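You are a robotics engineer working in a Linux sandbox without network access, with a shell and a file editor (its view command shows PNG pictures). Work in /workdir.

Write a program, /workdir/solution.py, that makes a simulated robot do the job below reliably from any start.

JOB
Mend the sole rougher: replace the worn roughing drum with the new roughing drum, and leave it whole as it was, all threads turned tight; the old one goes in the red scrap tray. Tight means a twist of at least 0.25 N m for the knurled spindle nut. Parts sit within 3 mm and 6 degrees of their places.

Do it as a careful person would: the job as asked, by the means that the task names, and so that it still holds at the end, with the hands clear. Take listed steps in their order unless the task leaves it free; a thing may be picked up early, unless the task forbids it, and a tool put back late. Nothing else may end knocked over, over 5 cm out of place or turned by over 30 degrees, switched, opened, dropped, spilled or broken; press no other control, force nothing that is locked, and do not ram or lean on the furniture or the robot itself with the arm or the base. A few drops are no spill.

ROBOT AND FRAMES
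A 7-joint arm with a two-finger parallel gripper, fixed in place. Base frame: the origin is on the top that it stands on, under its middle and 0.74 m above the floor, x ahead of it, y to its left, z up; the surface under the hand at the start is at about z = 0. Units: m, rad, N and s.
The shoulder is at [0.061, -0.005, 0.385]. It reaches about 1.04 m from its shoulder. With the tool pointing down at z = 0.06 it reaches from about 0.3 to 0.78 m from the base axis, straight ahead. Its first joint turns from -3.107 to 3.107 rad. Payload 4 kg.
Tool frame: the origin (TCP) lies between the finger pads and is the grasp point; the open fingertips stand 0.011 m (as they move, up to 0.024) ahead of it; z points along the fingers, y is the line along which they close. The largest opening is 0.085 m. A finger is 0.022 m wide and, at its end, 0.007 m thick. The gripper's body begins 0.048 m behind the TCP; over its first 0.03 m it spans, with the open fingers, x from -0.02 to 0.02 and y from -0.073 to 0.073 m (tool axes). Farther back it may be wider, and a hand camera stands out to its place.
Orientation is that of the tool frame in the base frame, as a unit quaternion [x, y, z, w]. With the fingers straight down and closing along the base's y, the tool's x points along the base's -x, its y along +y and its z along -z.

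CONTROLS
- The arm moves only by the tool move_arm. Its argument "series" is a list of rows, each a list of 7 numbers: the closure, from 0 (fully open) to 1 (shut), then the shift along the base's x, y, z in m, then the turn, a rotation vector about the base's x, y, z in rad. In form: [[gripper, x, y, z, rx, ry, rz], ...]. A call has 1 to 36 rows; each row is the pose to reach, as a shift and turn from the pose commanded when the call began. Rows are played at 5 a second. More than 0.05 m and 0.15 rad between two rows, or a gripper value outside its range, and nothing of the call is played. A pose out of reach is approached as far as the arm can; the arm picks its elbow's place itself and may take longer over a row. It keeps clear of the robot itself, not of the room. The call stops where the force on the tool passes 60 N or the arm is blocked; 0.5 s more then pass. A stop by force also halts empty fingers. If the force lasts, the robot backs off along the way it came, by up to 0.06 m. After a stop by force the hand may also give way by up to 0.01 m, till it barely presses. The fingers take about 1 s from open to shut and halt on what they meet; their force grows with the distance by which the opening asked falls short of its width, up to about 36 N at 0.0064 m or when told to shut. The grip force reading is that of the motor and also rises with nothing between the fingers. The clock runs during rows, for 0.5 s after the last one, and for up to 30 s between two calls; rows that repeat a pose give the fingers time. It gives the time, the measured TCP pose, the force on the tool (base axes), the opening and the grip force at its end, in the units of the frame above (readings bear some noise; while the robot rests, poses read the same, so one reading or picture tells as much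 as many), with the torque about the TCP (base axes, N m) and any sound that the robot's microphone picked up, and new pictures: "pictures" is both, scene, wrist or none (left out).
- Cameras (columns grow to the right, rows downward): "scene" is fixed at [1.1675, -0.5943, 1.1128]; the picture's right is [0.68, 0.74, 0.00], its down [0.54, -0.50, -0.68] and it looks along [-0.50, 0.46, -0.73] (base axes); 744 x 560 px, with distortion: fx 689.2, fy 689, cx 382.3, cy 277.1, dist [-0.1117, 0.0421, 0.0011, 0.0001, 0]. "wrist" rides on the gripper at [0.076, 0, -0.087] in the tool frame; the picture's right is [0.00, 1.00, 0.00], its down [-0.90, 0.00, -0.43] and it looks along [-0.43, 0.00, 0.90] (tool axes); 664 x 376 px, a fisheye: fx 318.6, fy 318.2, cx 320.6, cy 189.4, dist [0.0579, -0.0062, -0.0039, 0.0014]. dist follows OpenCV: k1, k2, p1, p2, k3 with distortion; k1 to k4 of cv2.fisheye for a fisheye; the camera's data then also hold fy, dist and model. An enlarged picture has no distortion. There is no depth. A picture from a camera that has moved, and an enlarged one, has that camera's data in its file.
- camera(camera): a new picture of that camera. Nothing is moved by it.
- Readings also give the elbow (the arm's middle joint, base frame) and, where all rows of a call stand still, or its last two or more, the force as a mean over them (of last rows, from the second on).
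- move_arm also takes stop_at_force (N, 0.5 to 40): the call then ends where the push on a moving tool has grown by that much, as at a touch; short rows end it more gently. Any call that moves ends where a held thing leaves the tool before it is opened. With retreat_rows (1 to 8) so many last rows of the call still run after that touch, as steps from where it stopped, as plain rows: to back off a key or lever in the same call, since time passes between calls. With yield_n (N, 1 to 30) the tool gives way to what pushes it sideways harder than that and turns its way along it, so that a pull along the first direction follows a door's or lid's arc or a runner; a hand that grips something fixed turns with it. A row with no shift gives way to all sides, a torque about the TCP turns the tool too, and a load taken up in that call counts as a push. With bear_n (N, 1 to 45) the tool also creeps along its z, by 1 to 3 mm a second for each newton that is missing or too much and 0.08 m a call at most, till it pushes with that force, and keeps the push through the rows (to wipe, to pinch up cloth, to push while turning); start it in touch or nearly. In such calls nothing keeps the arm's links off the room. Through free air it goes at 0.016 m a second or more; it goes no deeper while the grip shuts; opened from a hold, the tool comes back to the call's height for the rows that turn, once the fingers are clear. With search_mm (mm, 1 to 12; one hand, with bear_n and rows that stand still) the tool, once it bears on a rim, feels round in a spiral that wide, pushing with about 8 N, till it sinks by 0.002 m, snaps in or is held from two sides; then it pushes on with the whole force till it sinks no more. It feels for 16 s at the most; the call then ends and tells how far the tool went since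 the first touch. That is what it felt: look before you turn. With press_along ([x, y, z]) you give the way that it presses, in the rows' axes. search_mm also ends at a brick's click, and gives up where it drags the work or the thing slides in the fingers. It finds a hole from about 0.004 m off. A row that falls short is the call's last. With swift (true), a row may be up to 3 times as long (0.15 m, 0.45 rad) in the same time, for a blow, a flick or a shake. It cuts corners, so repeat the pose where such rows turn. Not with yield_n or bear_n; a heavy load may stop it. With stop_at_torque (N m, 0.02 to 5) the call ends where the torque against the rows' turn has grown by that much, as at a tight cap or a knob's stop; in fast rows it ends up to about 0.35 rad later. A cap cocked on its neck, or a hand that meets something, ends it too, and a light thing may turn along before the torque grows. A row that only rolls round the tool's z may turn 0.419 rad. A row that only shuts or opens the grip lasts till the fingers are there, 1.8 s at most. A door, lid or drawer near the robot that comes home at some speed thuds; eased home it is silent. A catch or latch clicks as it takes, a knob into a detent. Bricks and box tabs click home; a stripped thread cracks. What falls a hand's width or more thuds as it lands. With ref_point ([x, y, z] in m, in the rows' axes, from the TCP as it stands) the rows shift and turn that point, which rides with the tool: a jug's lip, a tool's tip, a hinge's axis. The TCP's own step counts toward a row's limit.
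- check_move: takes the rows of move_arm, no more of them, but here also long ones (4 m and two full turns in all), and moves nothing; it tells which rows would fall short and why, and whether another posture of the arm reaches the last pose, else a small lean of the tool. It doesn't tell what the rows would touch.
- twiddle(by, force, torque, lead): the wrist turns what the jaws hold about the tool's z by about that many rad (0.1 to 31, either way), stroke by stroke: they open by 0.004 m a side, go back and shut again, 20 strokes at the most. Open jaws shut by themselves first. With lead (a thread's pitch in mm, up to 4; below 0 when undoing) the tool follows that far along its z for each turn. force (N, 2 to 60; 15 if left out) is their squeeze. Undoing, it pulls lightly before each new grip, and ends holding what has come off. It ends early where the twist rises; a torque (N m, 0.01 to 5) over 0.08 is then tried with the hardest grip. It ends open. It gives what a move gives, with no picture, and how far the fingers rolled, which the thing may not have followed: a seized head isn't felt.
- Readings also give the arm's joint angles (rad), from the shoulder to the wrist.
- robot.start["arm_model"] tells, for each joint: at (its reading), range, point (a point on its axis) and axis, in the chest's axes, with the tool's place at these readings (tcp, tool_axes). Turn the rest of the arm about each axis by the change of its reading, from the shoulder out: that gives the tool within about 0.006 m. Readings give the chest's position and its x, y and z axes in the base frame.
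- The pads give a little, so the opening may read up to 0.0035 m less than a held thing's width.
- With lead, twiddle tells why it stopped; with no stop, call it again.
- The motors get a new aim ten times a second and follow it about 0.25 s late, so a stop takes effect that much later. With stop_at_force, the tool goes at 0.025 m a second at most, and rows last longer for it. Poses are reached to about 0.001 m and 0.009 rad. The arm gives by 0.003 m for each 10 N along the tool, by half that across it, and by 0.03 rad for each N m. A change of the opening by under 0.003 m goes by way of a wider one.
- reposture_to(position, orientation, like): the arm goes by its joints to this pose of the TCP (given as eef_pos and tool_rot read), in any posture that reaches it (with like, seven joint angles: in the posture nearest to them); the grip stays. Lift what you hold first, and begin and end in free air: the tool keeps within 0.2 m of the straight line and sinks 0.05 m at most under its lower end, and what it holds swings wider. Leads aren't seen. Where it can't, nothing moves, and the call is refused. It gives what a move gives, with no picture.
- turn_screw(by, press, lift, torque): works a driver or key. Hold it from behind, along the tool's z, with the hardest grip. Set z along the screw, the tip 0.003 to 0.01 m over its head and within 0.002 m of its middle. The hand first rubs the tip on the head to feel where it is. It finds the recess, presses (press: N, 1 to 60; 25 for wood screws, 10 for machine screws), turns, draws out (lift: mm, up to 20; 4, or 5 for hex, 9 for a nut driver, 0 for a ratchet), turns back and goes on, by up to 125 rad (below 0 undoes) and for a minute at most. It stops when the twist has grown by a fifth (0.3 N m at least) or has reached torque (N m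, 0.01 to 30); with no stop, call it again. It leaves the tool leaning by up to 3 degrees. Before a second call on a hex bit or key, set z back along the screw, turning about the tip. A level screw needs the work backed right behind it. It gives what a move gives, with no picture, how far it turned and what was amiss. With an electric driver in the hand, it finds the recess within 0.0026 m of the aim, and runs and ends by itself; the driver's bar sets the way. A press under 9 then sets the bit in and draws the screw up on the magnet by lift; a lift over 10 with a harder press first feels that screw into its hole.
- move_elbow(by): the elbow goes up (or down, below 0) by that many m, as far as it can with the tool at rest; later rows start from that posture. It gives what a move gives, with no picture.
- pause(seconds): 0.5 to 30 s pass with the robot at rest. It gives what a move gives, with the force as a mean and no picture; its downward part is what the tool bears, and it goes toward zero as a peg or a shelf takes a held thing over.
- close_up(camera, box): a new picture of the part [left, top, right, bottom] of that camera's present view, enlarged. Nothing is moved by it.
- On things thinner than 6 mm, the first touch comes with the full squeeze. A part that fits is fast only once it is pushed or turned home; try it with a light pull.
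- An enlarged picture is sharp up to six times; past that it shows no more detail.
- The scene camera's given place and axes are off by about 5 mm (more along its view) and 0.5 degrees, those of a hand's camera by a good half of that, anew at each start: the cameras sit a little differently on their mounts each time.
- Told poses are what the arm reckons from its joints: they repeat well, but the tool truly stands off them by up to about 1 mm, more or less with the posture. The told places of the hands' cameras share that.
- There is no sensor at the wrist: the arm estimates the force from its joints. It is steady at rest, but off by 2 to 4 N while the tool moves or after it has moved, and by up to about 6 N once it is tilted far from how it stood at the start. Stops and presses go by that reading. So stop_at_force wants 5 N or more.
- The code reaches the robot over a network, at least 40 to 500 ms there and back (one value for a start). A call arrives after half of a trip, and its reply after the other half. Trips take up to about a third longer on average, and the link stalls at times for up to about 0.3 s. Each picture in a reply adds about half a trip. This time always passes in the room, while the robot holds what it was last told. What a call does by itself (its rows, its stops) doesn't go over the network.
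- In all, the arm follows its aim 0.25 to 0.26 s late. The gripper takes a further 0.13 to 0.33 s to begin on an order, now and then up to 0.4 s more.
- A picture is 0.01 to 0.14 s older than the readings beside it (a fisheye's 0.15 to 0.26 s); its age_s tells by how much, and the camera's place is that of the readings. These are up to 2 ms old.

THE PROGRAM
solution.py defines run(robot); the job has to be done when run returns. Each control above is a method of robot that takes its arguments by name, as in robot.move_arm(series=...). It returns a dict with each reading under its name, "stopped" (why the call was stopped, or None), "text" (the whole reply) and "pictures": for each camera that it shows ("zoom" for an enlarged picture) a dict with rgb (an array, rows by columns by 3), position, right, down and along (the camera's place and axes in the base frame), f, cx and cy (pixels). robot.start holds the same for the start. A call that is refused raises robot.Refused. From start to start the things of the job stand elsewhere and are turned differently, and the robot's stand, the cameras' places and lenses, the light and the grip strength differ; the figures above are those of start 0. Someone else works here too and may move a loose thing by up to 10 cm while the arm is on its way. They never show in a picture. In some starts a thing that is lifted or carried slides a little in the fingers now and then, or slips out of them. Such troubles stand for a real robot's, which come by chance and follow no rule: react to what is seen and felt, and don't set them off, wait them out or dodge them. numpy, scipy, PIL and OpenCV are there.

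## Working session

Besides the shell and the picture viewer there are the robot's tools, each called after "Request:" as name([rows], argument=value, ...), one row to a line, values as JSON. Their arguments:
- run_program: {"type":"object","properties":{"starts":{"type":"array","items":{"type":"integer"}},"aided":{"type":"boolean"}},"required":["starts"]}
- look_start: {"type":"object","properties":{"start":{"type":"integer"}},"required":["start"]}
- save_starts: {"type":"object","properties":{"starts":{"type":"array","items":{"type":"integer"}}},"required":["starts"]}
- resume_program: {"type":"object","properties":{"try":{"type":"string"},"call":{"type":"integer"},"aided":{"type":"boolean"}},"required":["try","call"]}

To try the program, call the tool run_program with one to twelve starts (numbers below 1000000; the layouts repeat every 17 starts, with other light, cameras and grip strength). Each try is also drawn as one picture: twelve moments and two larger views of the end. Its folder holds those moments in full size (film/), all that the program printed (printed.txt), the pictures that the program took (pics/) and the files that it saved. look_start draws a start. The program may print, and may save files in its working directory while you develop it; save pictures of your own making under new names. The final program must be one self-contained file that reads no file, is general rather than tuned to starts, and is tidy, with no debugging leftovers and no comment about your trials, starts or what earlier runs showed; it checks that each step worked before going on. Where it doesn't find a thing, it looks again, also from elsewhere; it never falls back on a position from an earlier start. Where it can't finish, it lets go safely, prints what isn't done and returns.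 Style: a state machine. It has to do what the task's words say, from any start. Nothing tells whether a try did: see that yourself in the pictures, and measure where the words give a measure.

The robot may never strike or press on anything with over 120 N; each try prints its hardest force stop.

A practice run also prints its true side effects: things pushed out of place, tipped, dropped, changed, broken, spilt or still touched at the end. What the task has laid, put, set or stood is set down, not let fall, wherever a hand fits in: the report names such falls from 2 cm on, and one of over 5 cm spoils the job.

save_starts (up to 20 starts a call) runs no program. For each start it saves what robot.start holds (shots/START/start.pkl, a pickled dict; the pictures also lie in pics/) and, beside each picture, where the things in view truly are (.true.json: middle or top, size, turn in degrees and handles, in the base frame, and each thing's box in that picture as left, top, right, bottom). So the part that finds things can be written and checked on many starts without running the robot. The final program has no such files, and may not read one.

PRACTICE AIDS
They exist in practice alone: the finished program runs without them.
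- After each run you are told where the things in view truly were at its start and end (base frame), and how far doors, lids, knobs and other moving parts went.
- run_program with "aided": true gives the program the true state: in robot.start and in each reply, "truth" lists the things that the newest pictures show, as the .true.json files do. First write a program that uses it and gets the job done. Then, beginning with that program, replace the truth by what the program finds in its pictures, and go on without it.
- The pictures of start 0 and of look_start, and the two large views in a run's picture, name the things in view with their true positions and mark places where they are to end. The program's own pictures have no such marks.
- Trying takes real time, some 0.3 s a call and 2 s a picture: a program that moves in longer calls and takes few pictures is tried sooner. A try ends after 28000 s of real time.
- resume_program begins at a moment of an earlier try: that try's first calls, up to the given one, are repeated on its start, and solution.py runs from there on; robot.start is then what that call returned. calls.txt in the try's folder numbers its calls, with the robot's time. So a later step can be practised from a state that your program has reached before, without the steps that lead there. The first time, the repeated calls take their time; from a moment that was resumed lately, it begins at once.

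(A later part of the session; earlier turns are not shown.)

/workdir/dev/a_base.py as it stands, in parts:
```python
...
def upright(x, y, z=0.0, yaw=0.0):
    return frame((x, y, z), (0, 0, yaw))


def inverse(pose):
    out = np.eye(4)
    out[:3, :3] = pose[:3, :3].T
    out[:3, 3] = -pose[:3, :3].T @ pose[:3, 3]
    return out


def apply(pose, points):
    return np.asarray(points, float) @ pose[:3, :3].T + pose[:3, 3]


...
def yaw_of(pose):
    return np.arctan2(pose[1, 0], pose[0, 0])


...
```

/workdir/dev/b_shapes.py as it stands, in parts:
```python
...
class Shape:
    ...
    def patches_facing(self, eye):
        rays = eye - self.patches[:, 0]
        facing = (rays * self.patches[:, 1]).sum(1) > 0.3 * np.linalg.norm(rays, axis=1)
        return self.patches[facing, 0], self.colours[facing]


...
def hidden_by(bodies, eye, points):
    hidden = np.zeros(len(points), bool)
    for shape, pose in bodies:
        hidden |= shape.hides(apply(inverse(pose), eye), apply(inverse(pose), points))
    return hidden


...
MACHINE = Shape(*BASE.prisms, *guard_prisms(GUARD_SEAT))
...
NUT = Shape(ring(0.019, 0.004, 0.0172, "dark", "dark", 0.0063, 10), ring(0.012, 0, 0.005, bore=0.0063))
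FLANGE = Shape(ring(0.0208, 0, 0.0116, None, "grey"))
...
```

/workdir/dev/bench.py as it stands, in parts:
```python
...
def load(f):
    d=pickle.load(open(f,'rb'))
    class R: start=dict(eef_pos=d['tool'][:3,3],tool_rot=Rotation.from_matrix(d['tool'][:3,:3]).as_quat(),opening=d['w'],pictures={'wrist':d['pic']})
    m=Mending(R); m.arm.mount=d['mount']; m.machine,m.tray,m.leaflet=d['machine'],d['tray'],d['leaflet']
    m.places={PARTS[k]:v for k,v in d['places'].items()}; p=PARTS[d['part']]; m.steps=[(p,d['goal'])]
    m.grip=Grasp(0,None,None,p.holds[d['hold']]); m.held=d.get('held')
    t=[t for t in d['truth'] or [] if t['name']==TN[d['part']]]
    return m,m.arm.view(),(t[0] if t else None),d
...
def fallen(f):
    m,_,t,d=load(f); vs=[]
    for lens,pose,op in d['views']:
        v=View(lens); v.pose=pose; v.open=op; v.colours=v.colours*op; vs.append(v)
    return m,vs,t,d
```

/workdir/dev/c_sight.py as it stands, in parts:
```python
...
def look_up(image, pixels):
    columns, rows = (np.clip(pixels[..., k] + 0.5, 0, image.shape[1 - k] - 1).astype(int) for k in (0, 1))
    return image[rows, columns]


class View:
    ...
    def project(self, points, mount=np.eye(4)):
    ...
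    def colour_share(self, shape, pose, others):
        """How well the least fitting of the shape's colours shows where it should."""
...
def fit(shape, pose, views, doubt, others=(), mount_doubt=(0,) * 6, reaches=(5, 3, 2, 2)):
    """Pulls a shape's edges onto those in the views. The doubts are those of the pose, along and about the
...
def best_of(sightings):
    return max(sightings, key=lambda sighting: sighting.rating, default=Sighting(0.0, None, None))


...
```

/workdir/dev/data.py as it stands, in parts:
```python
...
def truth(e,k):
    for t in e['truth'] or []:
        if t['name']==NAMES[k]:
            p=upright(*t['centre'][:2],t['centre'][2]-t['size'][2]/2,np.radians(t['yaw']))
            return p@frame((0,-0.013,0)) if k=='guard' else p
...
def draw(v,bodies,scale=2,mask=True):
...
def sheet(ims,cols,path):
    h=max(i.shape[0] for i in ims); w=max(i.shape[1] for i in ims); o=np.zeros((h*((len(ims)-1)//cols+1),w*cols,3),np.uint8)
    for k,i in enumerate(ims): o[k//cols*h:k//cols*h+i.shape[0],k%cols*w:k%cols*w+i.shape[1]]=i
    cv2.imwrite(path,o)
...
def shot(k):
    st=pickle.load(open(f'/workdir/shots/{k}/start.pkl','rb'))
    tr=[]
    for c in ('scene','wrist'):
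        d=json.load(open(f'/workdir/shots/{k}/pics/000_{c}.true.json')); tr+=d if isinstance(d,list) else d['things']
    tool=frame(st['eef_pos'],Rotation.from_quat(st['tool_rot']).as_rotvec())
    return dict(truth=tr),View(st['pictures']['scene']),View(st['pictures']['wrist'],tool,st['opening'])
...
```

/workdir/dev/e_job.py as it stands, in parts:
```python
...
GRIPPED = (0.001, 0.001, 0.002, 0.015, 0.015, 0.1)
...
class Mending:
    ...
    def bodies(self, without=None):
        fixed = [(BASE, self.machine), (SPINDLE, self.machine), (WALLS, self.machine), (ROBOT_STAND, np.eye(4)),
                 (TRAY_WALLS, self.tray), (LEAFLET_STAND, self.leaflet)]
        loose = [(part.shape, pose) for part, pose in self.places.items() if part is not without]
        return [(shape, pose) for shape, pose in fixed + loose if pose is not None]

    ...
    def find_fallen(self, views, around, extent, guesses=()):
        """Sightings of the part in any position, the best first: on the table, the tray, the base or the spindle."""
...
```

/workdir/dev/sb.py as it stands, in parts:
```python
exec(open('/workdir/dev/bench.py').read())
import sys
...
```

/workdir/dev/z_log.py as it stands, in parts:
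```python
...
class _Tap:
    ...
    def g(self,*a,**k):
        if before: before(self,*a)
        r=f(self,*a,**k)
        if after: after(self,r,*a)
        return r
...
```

```bash
cd /workdir && grep -c "leant" runs/0*/trace.txt | grep -v ':0'; ls runs/028_start218/*.pkl | sed 's/.*\///' | tr '\n' ' ' | cut -c1-900; cat > /tmp/t3.py <<'E'
exec(open('/workdir/dev/bench.py').read())
ims=[]
fs=sorted(glob.glob('/workdir/runs/028_start218/sight_*.pkl')+glob.glob('/workdir/runs/028_start218/held_*.pkl'))
for f in fs:
    m,v,t,d=load(f)
    if m.part is not flange or t is None: continue
    p=upright(*t['centre'][:2],t['centre'][2]-.0058); s=fit(FLANGE,p,[v],GRIPPED,m.bodies(flange))
    hsv=cv2.cvtColor(cv2.GaussianBlur(v.lens['rgb'].astype(np.float32),(0,0),1)/255,cv2.COLOR_RGB2HSV)
    P,c=FLANGE.patches_facing(apply(inverse(p),v.pose[:3,3]))
    print(f[-13:],'%.2f'%s.rating,'colour %.2f'%v.colour_share(FLANGE,s.pose,[]),np.median(look_up(hsv,v.project(apply(s.pose,P))),0))
    x,y=(2*v.project(apply(p,FLANGE.middle))).astype(int)
    im=cv2.copyMakeBorder(draw(v,[],2,False),150,150,150,150,0); ims.append(im[y:y+300,x:x+300])
ims=ims[:6]
for f in sorted(glob.glob('/workdir/runs/028_start216/fallen_*.pkl'))[1:4:2]:
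    m,vs,t,d=fallen(f); s=best_of(m.find_fallen(vs,*d['args'])); print(f[-13:],s.rating)
    for v in vs:
        hsv=cv2.cvtColor(cv2.GaussianBlur(v.lens['rgb'].astype(np.float32),(0,0),1)/255,cv2.COLOR_RGB2HSV)
        P,c=NUT.patches_facing(apply(inverse(s.pose),v.pose[:3,3])); print('  ',v.colour_share(NUT,s.pose,[]),np.median(look_up(hsv,v.project(apply(s.pose,P))),0))
        x,y=(2*v.project(apply(s.pose,NUT.middle))).astype(int)
        im=cv2.copyMakeBorder(draw(v,[(NUT,s.pose)],2,False),150,150,150,150,0); ims.append(im[y:y+300,x:x+300])
sheet(ims,6,'/tmp/m.png')
E
python3 /tmp/t3.py
```

```text
runs/013_start0/trace.txt:21
runs/028_start218/trace.txt:10
fallen_060.pkl fallen_066.pkl fallen_073.pkl fallen_079.pkl fallen_086.pkl fallen_092.pkl fallen_099.pkl fallen_106.pkl fallen_236.pkl fallen_242.pkl fallen_249.pkl fallen_256.pkl fallen_268.pkl fallen_274.pkl fallen_281.pkl fallen_288.pkl fallen_296.pkl fallen_302.pkl fallen_309.pkl fallen_316.pkl fallen_323.pkl fallen_329.pkl fallen_336.pkl fallen_343.pkl fallen_355.pkl fallen_361.pkl fallen_368.pkl fallen_375.pkl fallen_387.pkl fallen_393.pkl fallen_400.pkl held_019.pkl held_036.pkl held_048.pkl held_113.pkl held_126.pkl held_140.pkl held_150.pkl held_163.pkl held_170.pkl held_174.pkl held_188.pkl held_205.pkl held_221.pkl sight_024.pkl sight_041.pkl sight_053.pkl sight_119.pkl sight_131.pkl sight_177.pkl sight_180.pkl sight_182.pkl sight_194.pkl sight_197.pkl sight_199.pkl sight_210.pkl sight_213.pkl sight_215.pkl sight_226.pkl sight_229.pkl sight_260.pkl sight_346.pkl sight_348.pkl 
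/held_048.pkl 0.14 colour 0.00 [32.41  0.2   0.39]
sight_053.pkl 0.14 colour 0.00 [31.17  0.2   0.47]
sight_229.pkl 0.32 colour 0.17 [25.15  0.18  0.7 ]
sight_260.pkl 0.84 colour 1.00 [26.76  0.12  0.96]
sight_346.pkl 0.49 colour 0.33 [24.86  0.18  0.81]
sight_348.pkl 0.14 colour 0.00 [31.52  0.2   0.45]
sight_378.pkl 0.49 colour 0.33 [25.11  0.18  0.77]
sight_380.pkl 0.13 colour 0.00 [32.24  0.2   0.44]
allen_050.pkl 0.46194204228986946
   0.8333333333333334 [185.88   0.21   0.3 ]
   1.0 [174.31   0.2    0.26]
   1.0 [47.54  0.14  0.45]
allen_064.pkl 0.35825520528426347
   0.2222222222222222 [45.09  0.43  0.35]
   0.7058823529411765 [209.04   0.08   0.55]
   0.0 [42.95  0.59  0.4 ]
```

View /tmp/m.png

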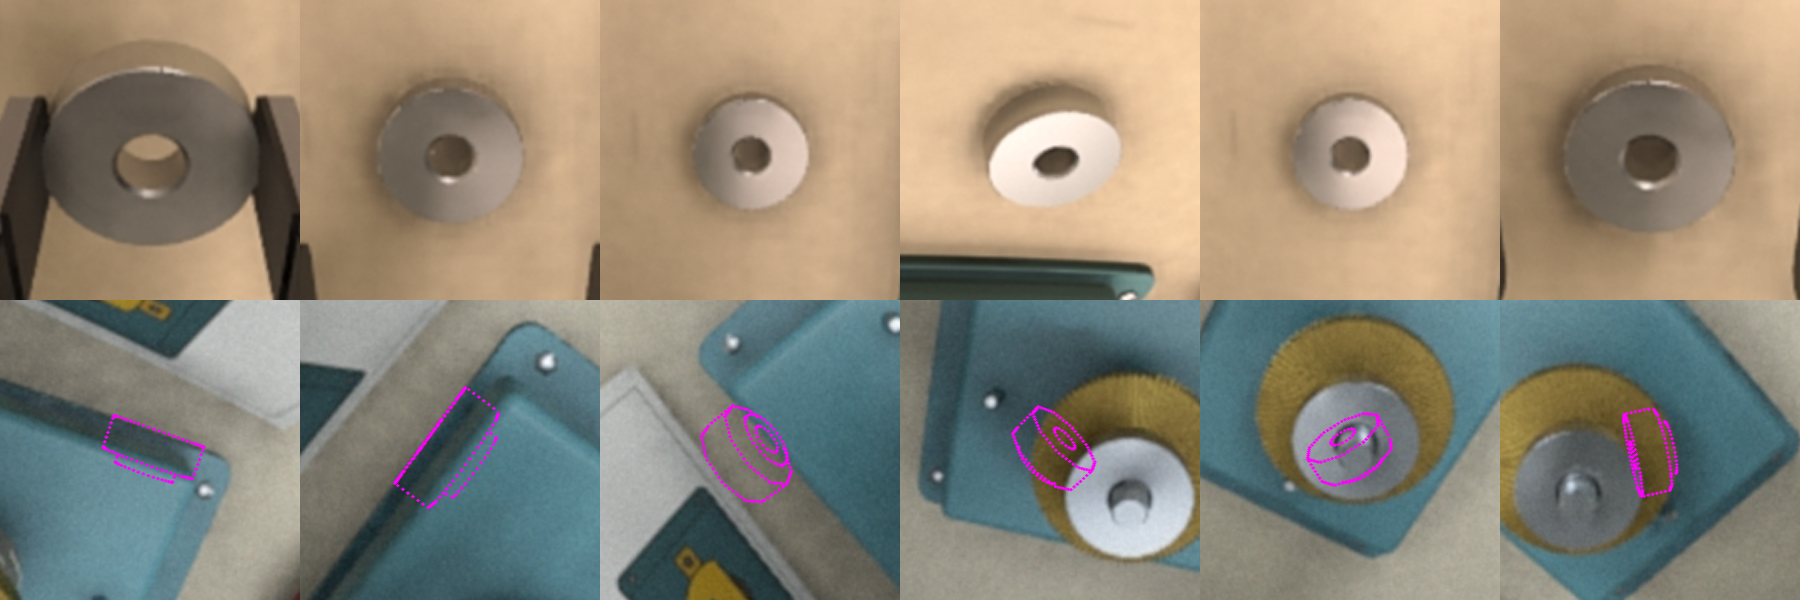

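Request:
save_starts(starts=[300,301,302,303,304,305,306,307,308,309,310,311,312,313,314,315,316,317,318,319])

```text
shots/300: start.pkl, pics/000_scene.true.json, pics/000_wrist.true.json
shots/301: start.pkl, pics/000_scene.true.json, pics/000_wrist.true.json
shots/302: start.pkl, pics/000_scene.true.json, pics/000_wrist.true.json
shots/303: start.pkl, pics/000_scene.true.json, pics/000_wrist.true.json
shots/304: start.pkl, pics/000_scene.true.json, pics/000_wrist.true.json
shots/305: start.pkl, pics/000_scene.true.json, pics/000_wrist.true.json
shots/306: start.pkl, pics/000_scene.true.json, pics/000_wrist.true.json
shots/307: start.pkl, pics/000_scene.true.json, pics/000_wrist.true.json
shots/308: start.pkl, pics/000_scene.true.json, pics/000_wrist.true.json
shots/309: start.pkl, pics/000_scene.true.json, pics/000_wrist.true.json
shots/310: start.pkl, pics/000_scene.true.json, pics/000_wrist.true.json
shots/311: start.pkl, pics/000_scene.true.json, pics/000_wrist.true.json
shots/312: start.pkl, pics/000_scene.true.json, pics/000_wrist.true.json
shots/313: start.pkl, pics/000_scene.true.json, pics/000_wrist.true.json
shots/314: start.pkl, pics/000_scene.true.json, pics/000_wrist.true.json
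shots/315: start.pkl, pics/000_scene.true.json, pics/000_wrist.true.json
shots/316: start.pkl, pics/000_scene.true.json, pics/000_wrist.true.json
shots/317: start.pkl, pics/000_scene.true.json, pics/000_wrist.true.json
shots/318: start.pkl, pics/000_scene.true.json, pics/000_wrist.true.json
shots/319: start.pkl, pics/000_scene.true.json, pics/000_wrist.true.json
```

Request:
save_starts(starts=[320,321,322,323,324,325,326,327,328,329,330,331,332,333,334,335,336,337,338,339])

```text
shots/320: start.pkl, pics/000_scene.true.json, pics/000_wrist.true.json
shots/321: start.pkl, pics/000_scene.true.json, pics/000_wrist.true.json
shots/322: start.pkl, pics/000_scene.true.json, pics/000_wrist.true.json
shots/323: start.pkl, pics/000_scene.true.json, pics/000_wrist.true.json
shots/324: start.pkl, pics/000_scene.true.json, pics/000_wrist.true.json
shots/325: start.pkl, pics/000_scene.true.json, pics/000_wrist.true.json
shots/326: start.pkl, pics/000_scene.true.json, pics/000_wrist.true.json
shots/327: start.pkl, pics/000_scene.true.json, pics/000_wrist.true.json
shots/328: start.pkl, pics/000_scene.true.json, pics/000_wrist.true.json
shots/329: start.pkl, pics/000_scene.true.json, pics/000_wrist.true.json
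shots/330: start.pkl, pics/000_scene.true.json, pics/000_wrist.true.json
shots/331: start.pkl, pics/000_scene.true.json, pics/000_wrist.true.json
shots/332: start.pkl, pics/000_scene.true.json, pics/000_wrist.true.json
shots/333: start.pkl, pics/000_scene.true.json, pics/000_wrist.true.json
shots/334: start.pkl, pics/000_scene.true.json, pics/000_wrist.true.json
shots/335: start.pkl, pics/000_scene.true.json, pics/000_wrist.true.json
shots/336: start.pkl, pics/000_scene.true.json, pics/000_wrist.true.json
shots/337: start.pkl, pics/000_scene.true.json, pics/000_wrist.true.json
shots/338: start.pkl, pics/000_scene.true.json, pics/000_wrist.true.json
shots/339: start.pkl, pics/000_scene.true.json, pics/000_wrist.true.json
```

```bash
cd /workdir && cat > /tmp/t5.py <<'E'
exec(open('/workdir/dev/data.py').read())
def hsv(c): return cv2.cvtColor(np.float32(c).reshape(1,1,3)/255,cv2.COLOR_RGB2HSV).ravel()
def selfest(rgb):
    s=cv2.cvtColor(cv2.GaussianBlur(rgb.astype(np.float32),(0,0),1)/255,cv2.COLOR_RGB2HSV)
    ok=cv2.inRange(s,(15,.07,.3),(75,.5,1))>0
    return np.median(rgb[ok],0),ok.mean()
rows=[];ims=[]
for k in list(range(300,340)):
    e,sc,wr=shot(k); g=truth(e,'guard'); 
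    if g is None: print(k,'no guard'); continue
    m=upright(*g[:2,3],0,yaw_of(g))
    x,y=np.meshgrid(np.arange(-.2,.4,.01),np.arange(-.22,.08,.01)); cells=apply(m,np.column_stack([x.ravel(),y.ravel(),0*x.ravel()]))
    o=[]
    for v in (sc,wr):
        px=v.project(cells); ok=(look_up(v.open,px)>0)&~hidden_by([(MACHINE,m)],v.pose[:3,3],cells)
        c=np.median(look_up(v.lens['rgb'],px[ok]),0) if ok.sum()>100 else np.full(3,np.nan); s,fr=selfest(v.lens['rgb'])
        o+=[*hsv(c),*hsv(s),fr]
    rows.append(o); print(k,np.array(o))
    ims.append(np.vstack([cv2.resize(sc.lens['rgb'],(240,180),interpolation=cv2.INTER_AREA),cv2.resize(wr.lens['rgb'],(240,136),interpolation=cv2.INTER_AREA)])[:,:,::-1])
print(np.nanpercentile(rows,[0,10,50,90,100],axis=0)); sheet(ims,8,'/tmp/m.png')
E
python3 /tmp/t5.py
```

```text
300 [35.45  0.26  0.66 38.71  0.21  0.59  0.75 32.81  0.31  0.82 36.32  0.25  0.59  0.72]
301 [32.96  0.19  0.73 40.    0.14  0.76  0.33 36.32  0.19  0.78 41.38  0.15  0.76  0.61]
302 [34.88  0.25  0.68 34.84  0.19  0.65  0.54 33.91  0.23  0.78 35.    0.18  0.77  0.56]
303 [42.86  0.14  0.6  45.71  0.13  0.62  0.26 40.    0.17  0.65 41.54  0.16  0.65  0.25]
304 [40.38  0.25  0.82 51.82  0.12  0.71  0.62 36.43  0.27  0.82 39.47  0.21  0.7   0.45]
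305 [30.53  0.3   0.74 31.58  0.23  0.65  0.79 40.    0.24  1.   36.61  0.23  1.    0.37]
306 [36.    0.21  0.64 38.18  0.14  0.63  0.64 42.22  0.13  0.8  43.85  0.13  0.79  0.34]
307 [36.61  0.26  0.87 40.98  0.2   0.82  0.69 35.65  0.3   0.89 35.08  0.29  0.89  0.67]
308 [32.5   0.26  0.72 33.33  0.17  0.63  0.72 35.77  0.26  0.78 35.74  0.23  0.79  0.35]
309 [36.89  0.33  0.8  38.28  0.28  0.82  0.67 36.16  0.38  0.76 35.    0.34  0.7   0.7 ]
310 [38.18  0.23  0.74 37.78  0.15  0.69  0.53 38.37  0.21  0.8  35.68  0.18  0.8   0.57]
311 [56.67  0.07  1.   43.33  0.15  0.97  0.2  36.92  0.23  0.89 37.96  0.22  0.87  0.68]
312 [31.48  0.27  0.89 30.91  0.17  0.76  0.79 46.67  0.13  0.81 50.4   0.13  0.78  0.33]
313 [39.07  0.23  0.73 44.44  0.16  0.68  0.57 41.14  0.19  0.73 44.    0.16  0.73  0.4 ]
314 [34.5   0.27  0.58 34.29  0.19  0.58  0.68 31.3   0.27  0.67 31.36  0.25  0.69  0.54]
315 [32.46  0.32  0.75 37.5   0.26  0.72  0.64 35.17  0.28  0.8  37.2   0.25  0.79  0.64]
316 [37.3   0.21  0.71 40.    0.17  0.69  0.49 37.65  0.24  0.84 38.46  0.2   0.75  0.69]
317 [32.9   0.32  0.77 33.6   0.26  0.76  0.69 35.17  0.28  0.8  36.92  0.25  0.81  0.45]
318 [33.08  0.22  0.7  36.43  0.15  0.72  0.54 32.86  0.21  0.8  34.74  0.18  0.81  0.41]
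319 [38.75  0.24  0.77 44.35  0.14  0.67  0.71 34.8   0.23  0.85 34.55  0.17  0.77  0.7 ]
320 [37.67  0.22  0.77 40.65  0.17  0.73  0.5  32.73  0.27  0.97 31.58  0.19  0.8   0.71]
321 [42.63  0.21  0.71 56.25  0.1   0.6   0.57 39.07  0.23  0.74 44.    0.19  0.62  0.6 ]
322 [37.67  0.21  0.78 40.71  0.14  0.76  0.53 42.86  0.17  0.99 40.98  0.16  0.99  0.46]
323 [37.06  0.2   0.65 39.    0.13  0.6   0.62 34.29  0.24  0.79 33.91  0.22  0.8   0.6 ]
324 [34.87  0.29  0.79 38.33  0.2   0.7   0.74 50.18  0.22  1.   46.32  0.22  1.    0.31]
325 [44.62  0.23  0.67 47.59  0.18  0.65  0.46 39.05  0.25  0.98 41.79  0.22  0.98  0.54]
326 [40.    0.21  0.68 44.44  0.16  0.65  0.58 37.14  0.25  0.65 40.    0.23  0.62  0.49]
327 [42.    0.22  0.71 49.57  0.13  0.67  0.6  40.47  0.2   0.84 46.45  0.15  0.83  0.68]
328 [43.12  0.17  0.75 43.45  0.16  0.73  0.24 43.12  0.17  0.75 45.52  0.16  0.73  0.45]
329 [38.95  0.26  0.86 45.    0.15  0.73  0.81 41.    0.25  0.93 39.18  0.23  0.84  0.71]
330 [40.8   0.15  0.64 42.5   0.14  0.66  0.25 37.06  0.19  0.69 36.52  0.15  0.62  0.63]
331 [33.49  0.27  0.62 34.29  0.19  0.57  0.61 31.3   0.29  0.77 34.44  0.27  0.79  0.53]
332 [40.38  0.24  0.85 47.03  0.19  0.77  0.54 39.4   0.28  0.94 43.12  0.17  0.73  0.74]
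333 [35.12  0.27  0.6  38.71  0.21  0.58  0.67 31.48  0.3   0.78 32.07  0.29  0.79  0.58]
334 [39.18  0.24  0.8  41.67  0.17  0.82  0.7  44.62  0.18  0.85 48.39  0.14  0.85  0.34]
335 [37.02  0.22  0.83 46.67  0.14  0.77  0.52 48.75  0.16  0.8  52.    0.15  0.79  0.33]
336 [38.08  0.25  0.83 46.96  0.13  0.7   0.79 39.    0.24  0.98 40.91  0.18  0.93  0.68]
337 [35.17  0.29  0.78 36.52  0.25  0.72  0.65 36.23  0.26  0.8  37.33  0.23  0.76  0.69]
338 [36.25  0.27  0.71 42.5   0.16  0.59  0.78 36.25  0.25  0.76 40.    0.2   0.63  0.6 ]
339 [36.73  0.28  0.69 40.    0.16  0.58  0.76 35.79  0.27  0.82 36.    0.21  0.65  0.73]
[[30.53  0.07  0.58 30.91  0.1   0.57  0.2  31.3   0.13  0.65 31.36  0.13  0.59  0.25]
 [32.86  0.19  0.64 34.22  0.13  0.59  0.33 32.8   0.17  0.73 34.39  0.15  0.63  0.33]
 [37.04  0.24  0.73 40.32  0.16  0.69  0.62 36.99  0.24  0.8  38.21  0.2   0.79  0.57]
 [42.65  0.29  0.85 47.08  0.23  0.78  0.78 43.27  0.29  0.98 46.33  0.25  0.94  0.71]
 [56.67  0.33  1.   56.25  0.28  0.97  0.81 50.18  0.38  1.   52.    0.34  1.    0.74]]
```

View /tmp/m.png

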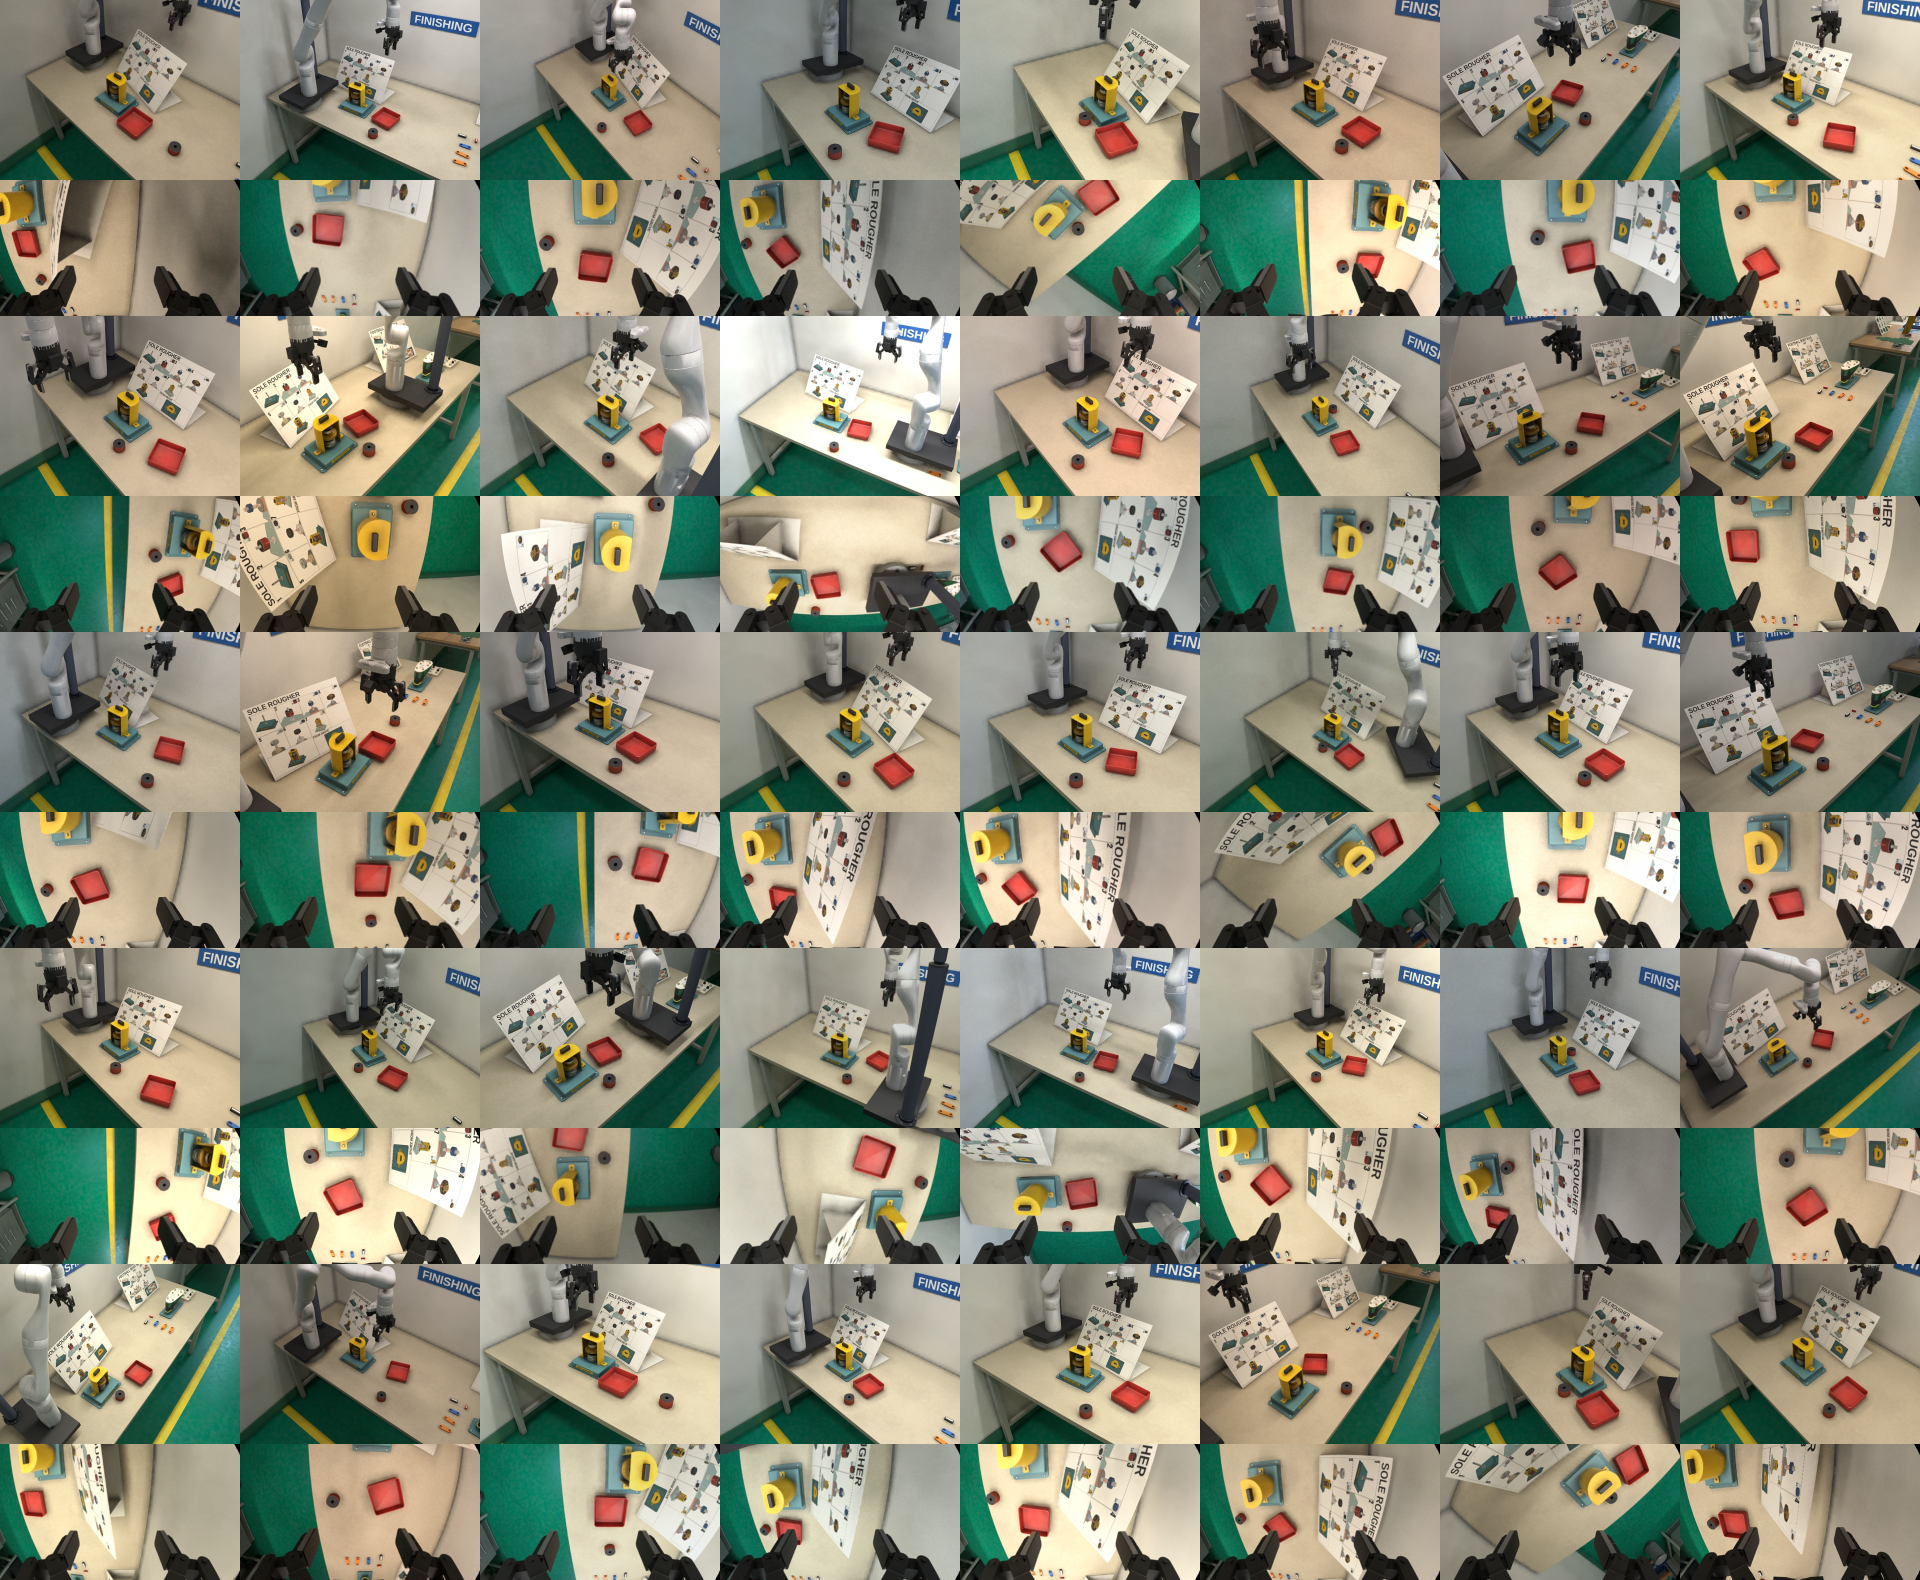

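```bash
cd /workdir && ls && wc -l dev/*.py && cat build.sh && cat dev/a_base.py
```

```text
build.sh
dev
dev_bak1
dev_bak2
mont.py
pics
runs
seg.sh
shots
solution.py
start0
tr.sh
    88 dev/a_base.py
   210 dev/aided1.py
   162 dev/b_shapes.py
    21 dev/bench.py
   207 dev/c_sight.py
    20 dev/cam.py
   226 dev/d_arm.py
    74 dev/data.py
    24 dev/e1.py
    10 dev/e2.py
    35 dev/e3.py
    58 dev/e4.py
   694 dev/e_job.py
    35 dev/hb.py
    16 dev/kin.py
    39 dev/lib0.py
    52 dev/lib1.py
    13 dev/o1.py
    22 dev/o2.py
    38 dev/plan.py
     7 dev/sb.py
    13 dev/z_cal.py
    29 dev/z_drop.py
     3 dev/z_guard.py
    30 dev/z_ins.py
     1 dev/z_lim.py
    59 dev/z_log.py
    10 dev/z_tq.py
  2196 total
#!/bin/bash
cd /workdir/dev; cat a_base.py b_shapes.py c_sight.py d_arm.py e_job.py > ../solution.py
for f in "$@"; do cat $f.py >> ../solution.py; done
cd ..; python3 -c "import runpy; runpy.run_path('solution.py')"
"""Mends the sole rougher: takes it apart, swaps the worn drum for the new one and builds it up again.

Things are found by fitting models of their edges to the pictures. A state machine works through the steps,
looks at each result, and goes looking for any part that has slipped, fallen or been moved.
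"""
import collections
import contextlib
import dataclasses
import enum
import itertools

import cv2
import numpy as np
from scipy.spatial.transform import Rotation

UP = np.array([0.0, 0.0, 1.0])


# ---------------------------------------------------------------- poses (4 x 4 matrices)

def wrap(angle):
    return (angle + np.pi) % (2 * np.pi) - np.pi


def frame(position=(0, 0, 0), turn=(0, 0, 0)):
    pose = np.eye(4)
    pose[:3, :3] = Rotation.from_rotvec(turn).as_matrix()
    pose[:3, 3] = position
    return pose


def upright(x, y, z=0.0, yaw=0.0):
    return frame((x, y, z), (0, 0, yaw))


def inverse(pose):
    out = np.eye(4)
    out[:3, :3] = pose[:3, :3].T
    out[:3, 3] = -pose[:3, :3].T @ pose[:3, 3]
    return out


def apply(pose, points):
    return np.asarray(points, float) @ pose[:3, :3].T + pose[:3, 3]


def shifted(pose, by):
    return frame(by) @ pose


def raised(pose, by):
    return shifted(pose, (0, 0, by))


def turn_between(first, second):
    return Rotation.from_matrix(second[:3, :3] @ first[:3, :3].T).as_rotvec()


def blend(first, second, share):
    pose = frame(turn=share * turn_between(first, second)) @ first
    pose[:3, 3] = first[:3, 3] + share * (second[:3, 3] - first[:3, 3])
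    return pose


def apart(first, second):
    return np.linalg.norm(first[:2, 3] - second[:2, 3])


def yaw_of(pose):
    return np.arctan2(pose[1, 0], pose[0, 0])


def lean_of(pose):
    return np.arccos(np.clip(pose[2, 2], -1, 1))


def hand_pose(position, heading, tilt=0.0):
    """Fingers down with the camera towards the heading; a tilt swings the fingers that way too."""
    return frame(position, (0, 0, heading)) @ frame(turn=(np.pi, 0, 0)) @ frame(turn=(0, tilt, 0))


def heading_of(tool):
    return np.arctan2(tool[0, 1], -tool[1, 1])


def fingertip(opening):
    """How far the fingertips stand ahead of the TCP."""
    return np.sqrt(0.057 ** 2 - (opening / 2 - 0.005) ** 2) - 0.032
```

```bash
cd /workdir && cat dev/b_shapes.py
```

```text
# ---------------------------------------------------------------- shapes, built of convex prisms

COLOURS = {  # ranges of hue (degrees), saturation and brightness
    "yellow": ((30, 65), (0.45, 1), (0.12, 1)), "teal": ((60, 205), (0.07, 0.55), (0.15, 0.9)),
    "red": ((-15, 20), (0.36, 1), (0.15, 1)), "blue": ((192, 240), (0.3, 1), (0.12, 1)),
    "dark": ((-30, 330), (0, 0.26), (0, 0.6)), "grey": ((-30, 330), (0, 0.17), (0.2, 1)),
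    "pale": ((-30, 330), (0, 0.35), (0.45, 1)), "table": ((15, 70), (0.05, 0.42), (0.3, 1))}


def circle(radius, corners=32, start=0.0, end=None):
    angles = np.linspace(start, start + 2 * np.pi if end is None else end, corners, endpoint=end is not None)
    return radius * np.column_stack([np.cos(angles), np.sin(angles)])


def oblong(half_x, half_y, rounding=0.0, middle=(0, 0)):
    signs = ((1, 1), (-1, 1), (-1, -1), (1, -1))
    arcs = [circle(rounding, 5 if rounding else 1, k * np.pi / 2, (k + 1) * np.pi / 2) for k in range(4)]
    inner = np.array([half_x, half_y]) - rounding
    return np.vstack([arc + inner * sign for arc, sign in zip(arcs, signs)]) + middle


def trace(outline, height, step):
    """Evenly spaced points round an outline, with its direction and outward normal at each."""
    sides = np.roll(outline, -1, 0) - outline
    lengths = np.linalg.norm(sides, axis=1)
    starts = np.cumsum(lengths) - lengths
    count = max(12, int(lengths.sum() / step))
    run = (np.arange(count) + 0.5) * lengths.sum() / count
    side = np.searchsorted(starts, run) - 1
    along = np.column_stack([sides[side] / lengths[side, None], np.zeros(count)])
    points = np.column_stack([outline[side], np.full(count, height)]) + along * (run - starts[side])[:, None]
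    return points, along, np.cross(along, UP)


class Prism:
    """A convex solid: its planes, samples of its edges (point, direction, the two normals that meet there)
    and coloured patches (point, normal) on its side and ends. A hole is an outline drawn on both ends."""

    def __init__(self, outline, bottom, top, side=None, ends=None, hole=None, step=0.003, pose=np.eye(4)):
        walls = np.cross(np.column_stack([np.roll(outline, -1, 0) - outline, np.zeros(len(outline))]), UP)
        walls /= np.linalg.norm(walls, axis=1, keepdims=True)
        edges, creases, patches, colours = [], [], [], []
        for height, facing in ((top, UP), (bottom, -UP)):
            edges += [(point, along, facing, out) for point, along, out in zip(*trace(outline, height, step))]
            if hole is not None:
                edges += [(point, along, facing, facing) for point, along, _ in zip(*trace(hole, height, step))]
            if ends:
                points = trace(0.72 * outline + 0.28 * outline.mean(0), height, 4 * step)[0]
                patches += [(point, facing) for point in points]
                colours += [list(COLOURS).index(ends)] * len(points)
        if side:
            points, _, outs = trace(outline, (bottom + top) / 2, 4 * step)
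            patches += zip(points, outs)
            colours += [list(COLOURS).index(side)] * len(points)
        creases += [True] * len(edges)
        for corner, before, after in zip(outline, np.roll(walls, 1, 0), walls):
            for height in np.arange(bottom + step, top - step / 2, step):
                edges.append((np.r_[corner, height], UP, before, after))
                creases.append(before @ after < 0.6)
        self.creases, self.colours = np.array(creases), np.array(colours, int)
        self.edges = np.reshape(edges, (-1, 4, 3)) @ pose[:3, :3].T
        self.patches = np.reshape(patches, (-1, 2, 3)) @ pose[:3, :3].T
        self.edges[:, 0] += pose[:3, 3]
        self.patches[:, 0] += pose[:3, 3]
        self.normals = np.vstack([walls, UP, -UP]) @ pose[:3, :3].T
        self.offsets = np.r_[(walls[:, :2] * outline).sum(1), top, -bottom] + self.normals @ pose[:3, 3]

    def distance(self, points):
        return (points @ self.normals.T - self.offsets).max(-1)

    def hides(self, eye, points):
        rate = (eye - points) @ self.normals.T + 1e-12
        crossing = (self.offsets - 0.0006 - points @ self.normals.T) / rate
        return np.where(rate < 0, crossing, 0).max(1, initial=0) < np.where(rate > 0, crossing, 1).min(1)


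class Shape:
    def __init__(self, *prisms):
        self.prisms = prisms
        edges, creases, patches, colours = (np.concatenate([getattr(prism, name) for prism in prisms])
                                            for name in ("edges", "creases", "patches", "colours"))
        bare = self.distance(edges[:, 0]) > -0.0004
        self.edges, self.creases, self.points = edges[bare], creases[bare], edges[bare, 0]
        bare = self.distance(patches[:, 0] + 0.001 * patches[:, 1]) > 0
        self.patches, self.colours = patches[bare], colours[bare]
        self.middle = (self.points.min(0) + self.points.max(0)) / 2
        self.radius = np.linalg.norm(self.points - self.middle, axis=1).max()

    def distance(self, points):
        return np.min([prism.distance(points) for prism in self.prisms], 0)

    def hides(self, eye, points):
        return np.any([prism.hides(eye, points) for prism in self.prisms], 0)

    def edges_facing(self, eye):
        """Creases show from either side, curved walls only at their outline."""
        first, second = (((eye - self.points) * self.edges[:, k]).sum(1) > 0 for k in (2, 3))
        return self.edges[np.where(self.creases, first | second, first ^ second)]

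    def patches_facing(self, eye):
        rays = eye - self.patches[:, 0]
        facing = (rays * self.patches[:, 1]).sum(1) > 0.3 * np.linalg.norm(rays, axis=1)
        return self.patches[facing, 0], self.colours[facing]


def distance_to(bodies, points):
    """Distance of points from the nearest of some (shape, pose) bodies."""
    return np.min([shape.distance(apply(inverse(pose), points)) for shape, pose in bodies], 0)


def hidden_by(bodies, eye, points):
    hidden = np.zeros(len(points), bool)
    for shape, pose in bodies:
        hidden |= shape.hides(apply(inverse(pose), eye), apply(inverse(pose), points))
    return hidden


def ring(radius, bottom, top, side=None, ends=None, bore=0.0074, corners=32):
    return Prism(circle(radius, corners), bottom, top, side, ends, circle(bore, 16), 0.002)


def block(half_x, half_y, bottom, top, pose=np.eye(4)):
    return Prism(oblong(half_x, half_y), bottom, top, step=1, pose=pose)


def post(radius, bottom, top, middle=(0, 0)):
    return Prism(circle(radius, 12) + middle, bottom, top, step=1)


def guard_prisms(foot):
    ears = [Prism(oblong(0.0123, 0.0118, 0.003, (x, 0)), foot, foot + 0.0051, hole=circle(0.0053, 12) + (x, 0))
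            for x in (-PIN, PIN)]
    return [Prism(circle(0.0521, 24, -np.pi / 6, 7 * np.pi / 6), foot, foot + 0.124, "yellow", "yellow", step=0.004),
            Prism(oblong(0.0215, 0.0065, 0.002, (0, 0.012)), foot + 0.123, foot + 0.1432), *ears]


BLOCK_TOP, GUARD_SEAT, SPINDLE_TOP, PIN, TRAY_FLOOR = 0.030, 0.034, 0.140, 0.064, 0.004
BASE = Shape(Prism(oblong(0.1053, 0.0752, 0.010), 0, 0.0036, step=0.006),
             Prism(oblong(0.0845, 0.0696, 0.006), 0.002, BLOCK_TOP, None, "teal", step=0.006))
MACHINE = Shape(*BASE.prisms, *guard_prisms(GUARD_SEAT))
GUARD = Shape(*guard_prisms(0))
NUT = Shape(ring(0.019, 0.004, 0.0172, "dark", "dark", 0.0063, 10), ring(0.012, 0, 0.005, bore=0.0063))
FLANGE = Shape(ring(0.0208, 0, 0.0116, None, "grey"))
BRUSH = Shape(ring(0.0363, 0.002, 0.0105, None, "yellow"), ring(0.0179, 0.0105, 0.023), ring(0.0179, 0, 0.002))
SPACER = Shape(ring(0.0149, 0, 0.014, "blue", "blue"))
WORN_DRUM = Shape(ring(0.0264, 0, 0.0357, None, "dark"))
NEW_DRUM = Shape(ring(0.0265, 0, 0.036, "red", "dark"))
TRAY = Shape(Prism(oblong(0.0633, 0.0633, 0.012), 0, 0.040, "red", "red", step=0.005))
BOARD = frame((0, -0.0965, 0), (1.1, 0, 0))
LEAFLET = Shape(Prism(oblong(0.21, 0.149, middle=(0, 0.149)), -0.002, 0, None, "pale", step=0.012, pose=BOARD),
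                Prism(oblong(0.047, 0.035, middle=(0.101, 0.048)), 0, 0.0002, None, "teal", step=0.006, pose=BOARD))

ON_TABLE = [(Shape(block(2, 2, -0.1, 0)), np.eye(4))]
WALLS = Shape(block(2, 0.5, -1, 2, frame((0, 0.94, 0))), block(0.5, 2, -1, 2, frame((-1.09, 0, 0))))
ROBOT_STAND = Shape(post(0.104, 0, 0.08), block(0.108, 0.17, 0.075, 0.106, frame((0.016, 0.042, 0))),
                    post(0.05, 0.1, 0.45, (0.06, 0)), post(0.035, 0.1, 0.8, (-0.04, 0.16)))
SPINDLE = Shape(post(0.006, BLOCK_TOP, SPINDLE_TOP), *(post(0.0035, BLOCK_TOP, 0.05, (x, 0)) for x in (-PIN, PIN)))
TRAY_WALLS = Shape(*(block(0.003, 0.065, 0, 0.04, upright(0, 0, 0, k * np.pi / 2) @ frame((0.062, 0, 0)))
                     for k in range(4)))
LEAFLET_STAND = Shape(block(0.21, 0.15, -0.1, 0, BOARD @ frame((0, 0.15, 0))))
```

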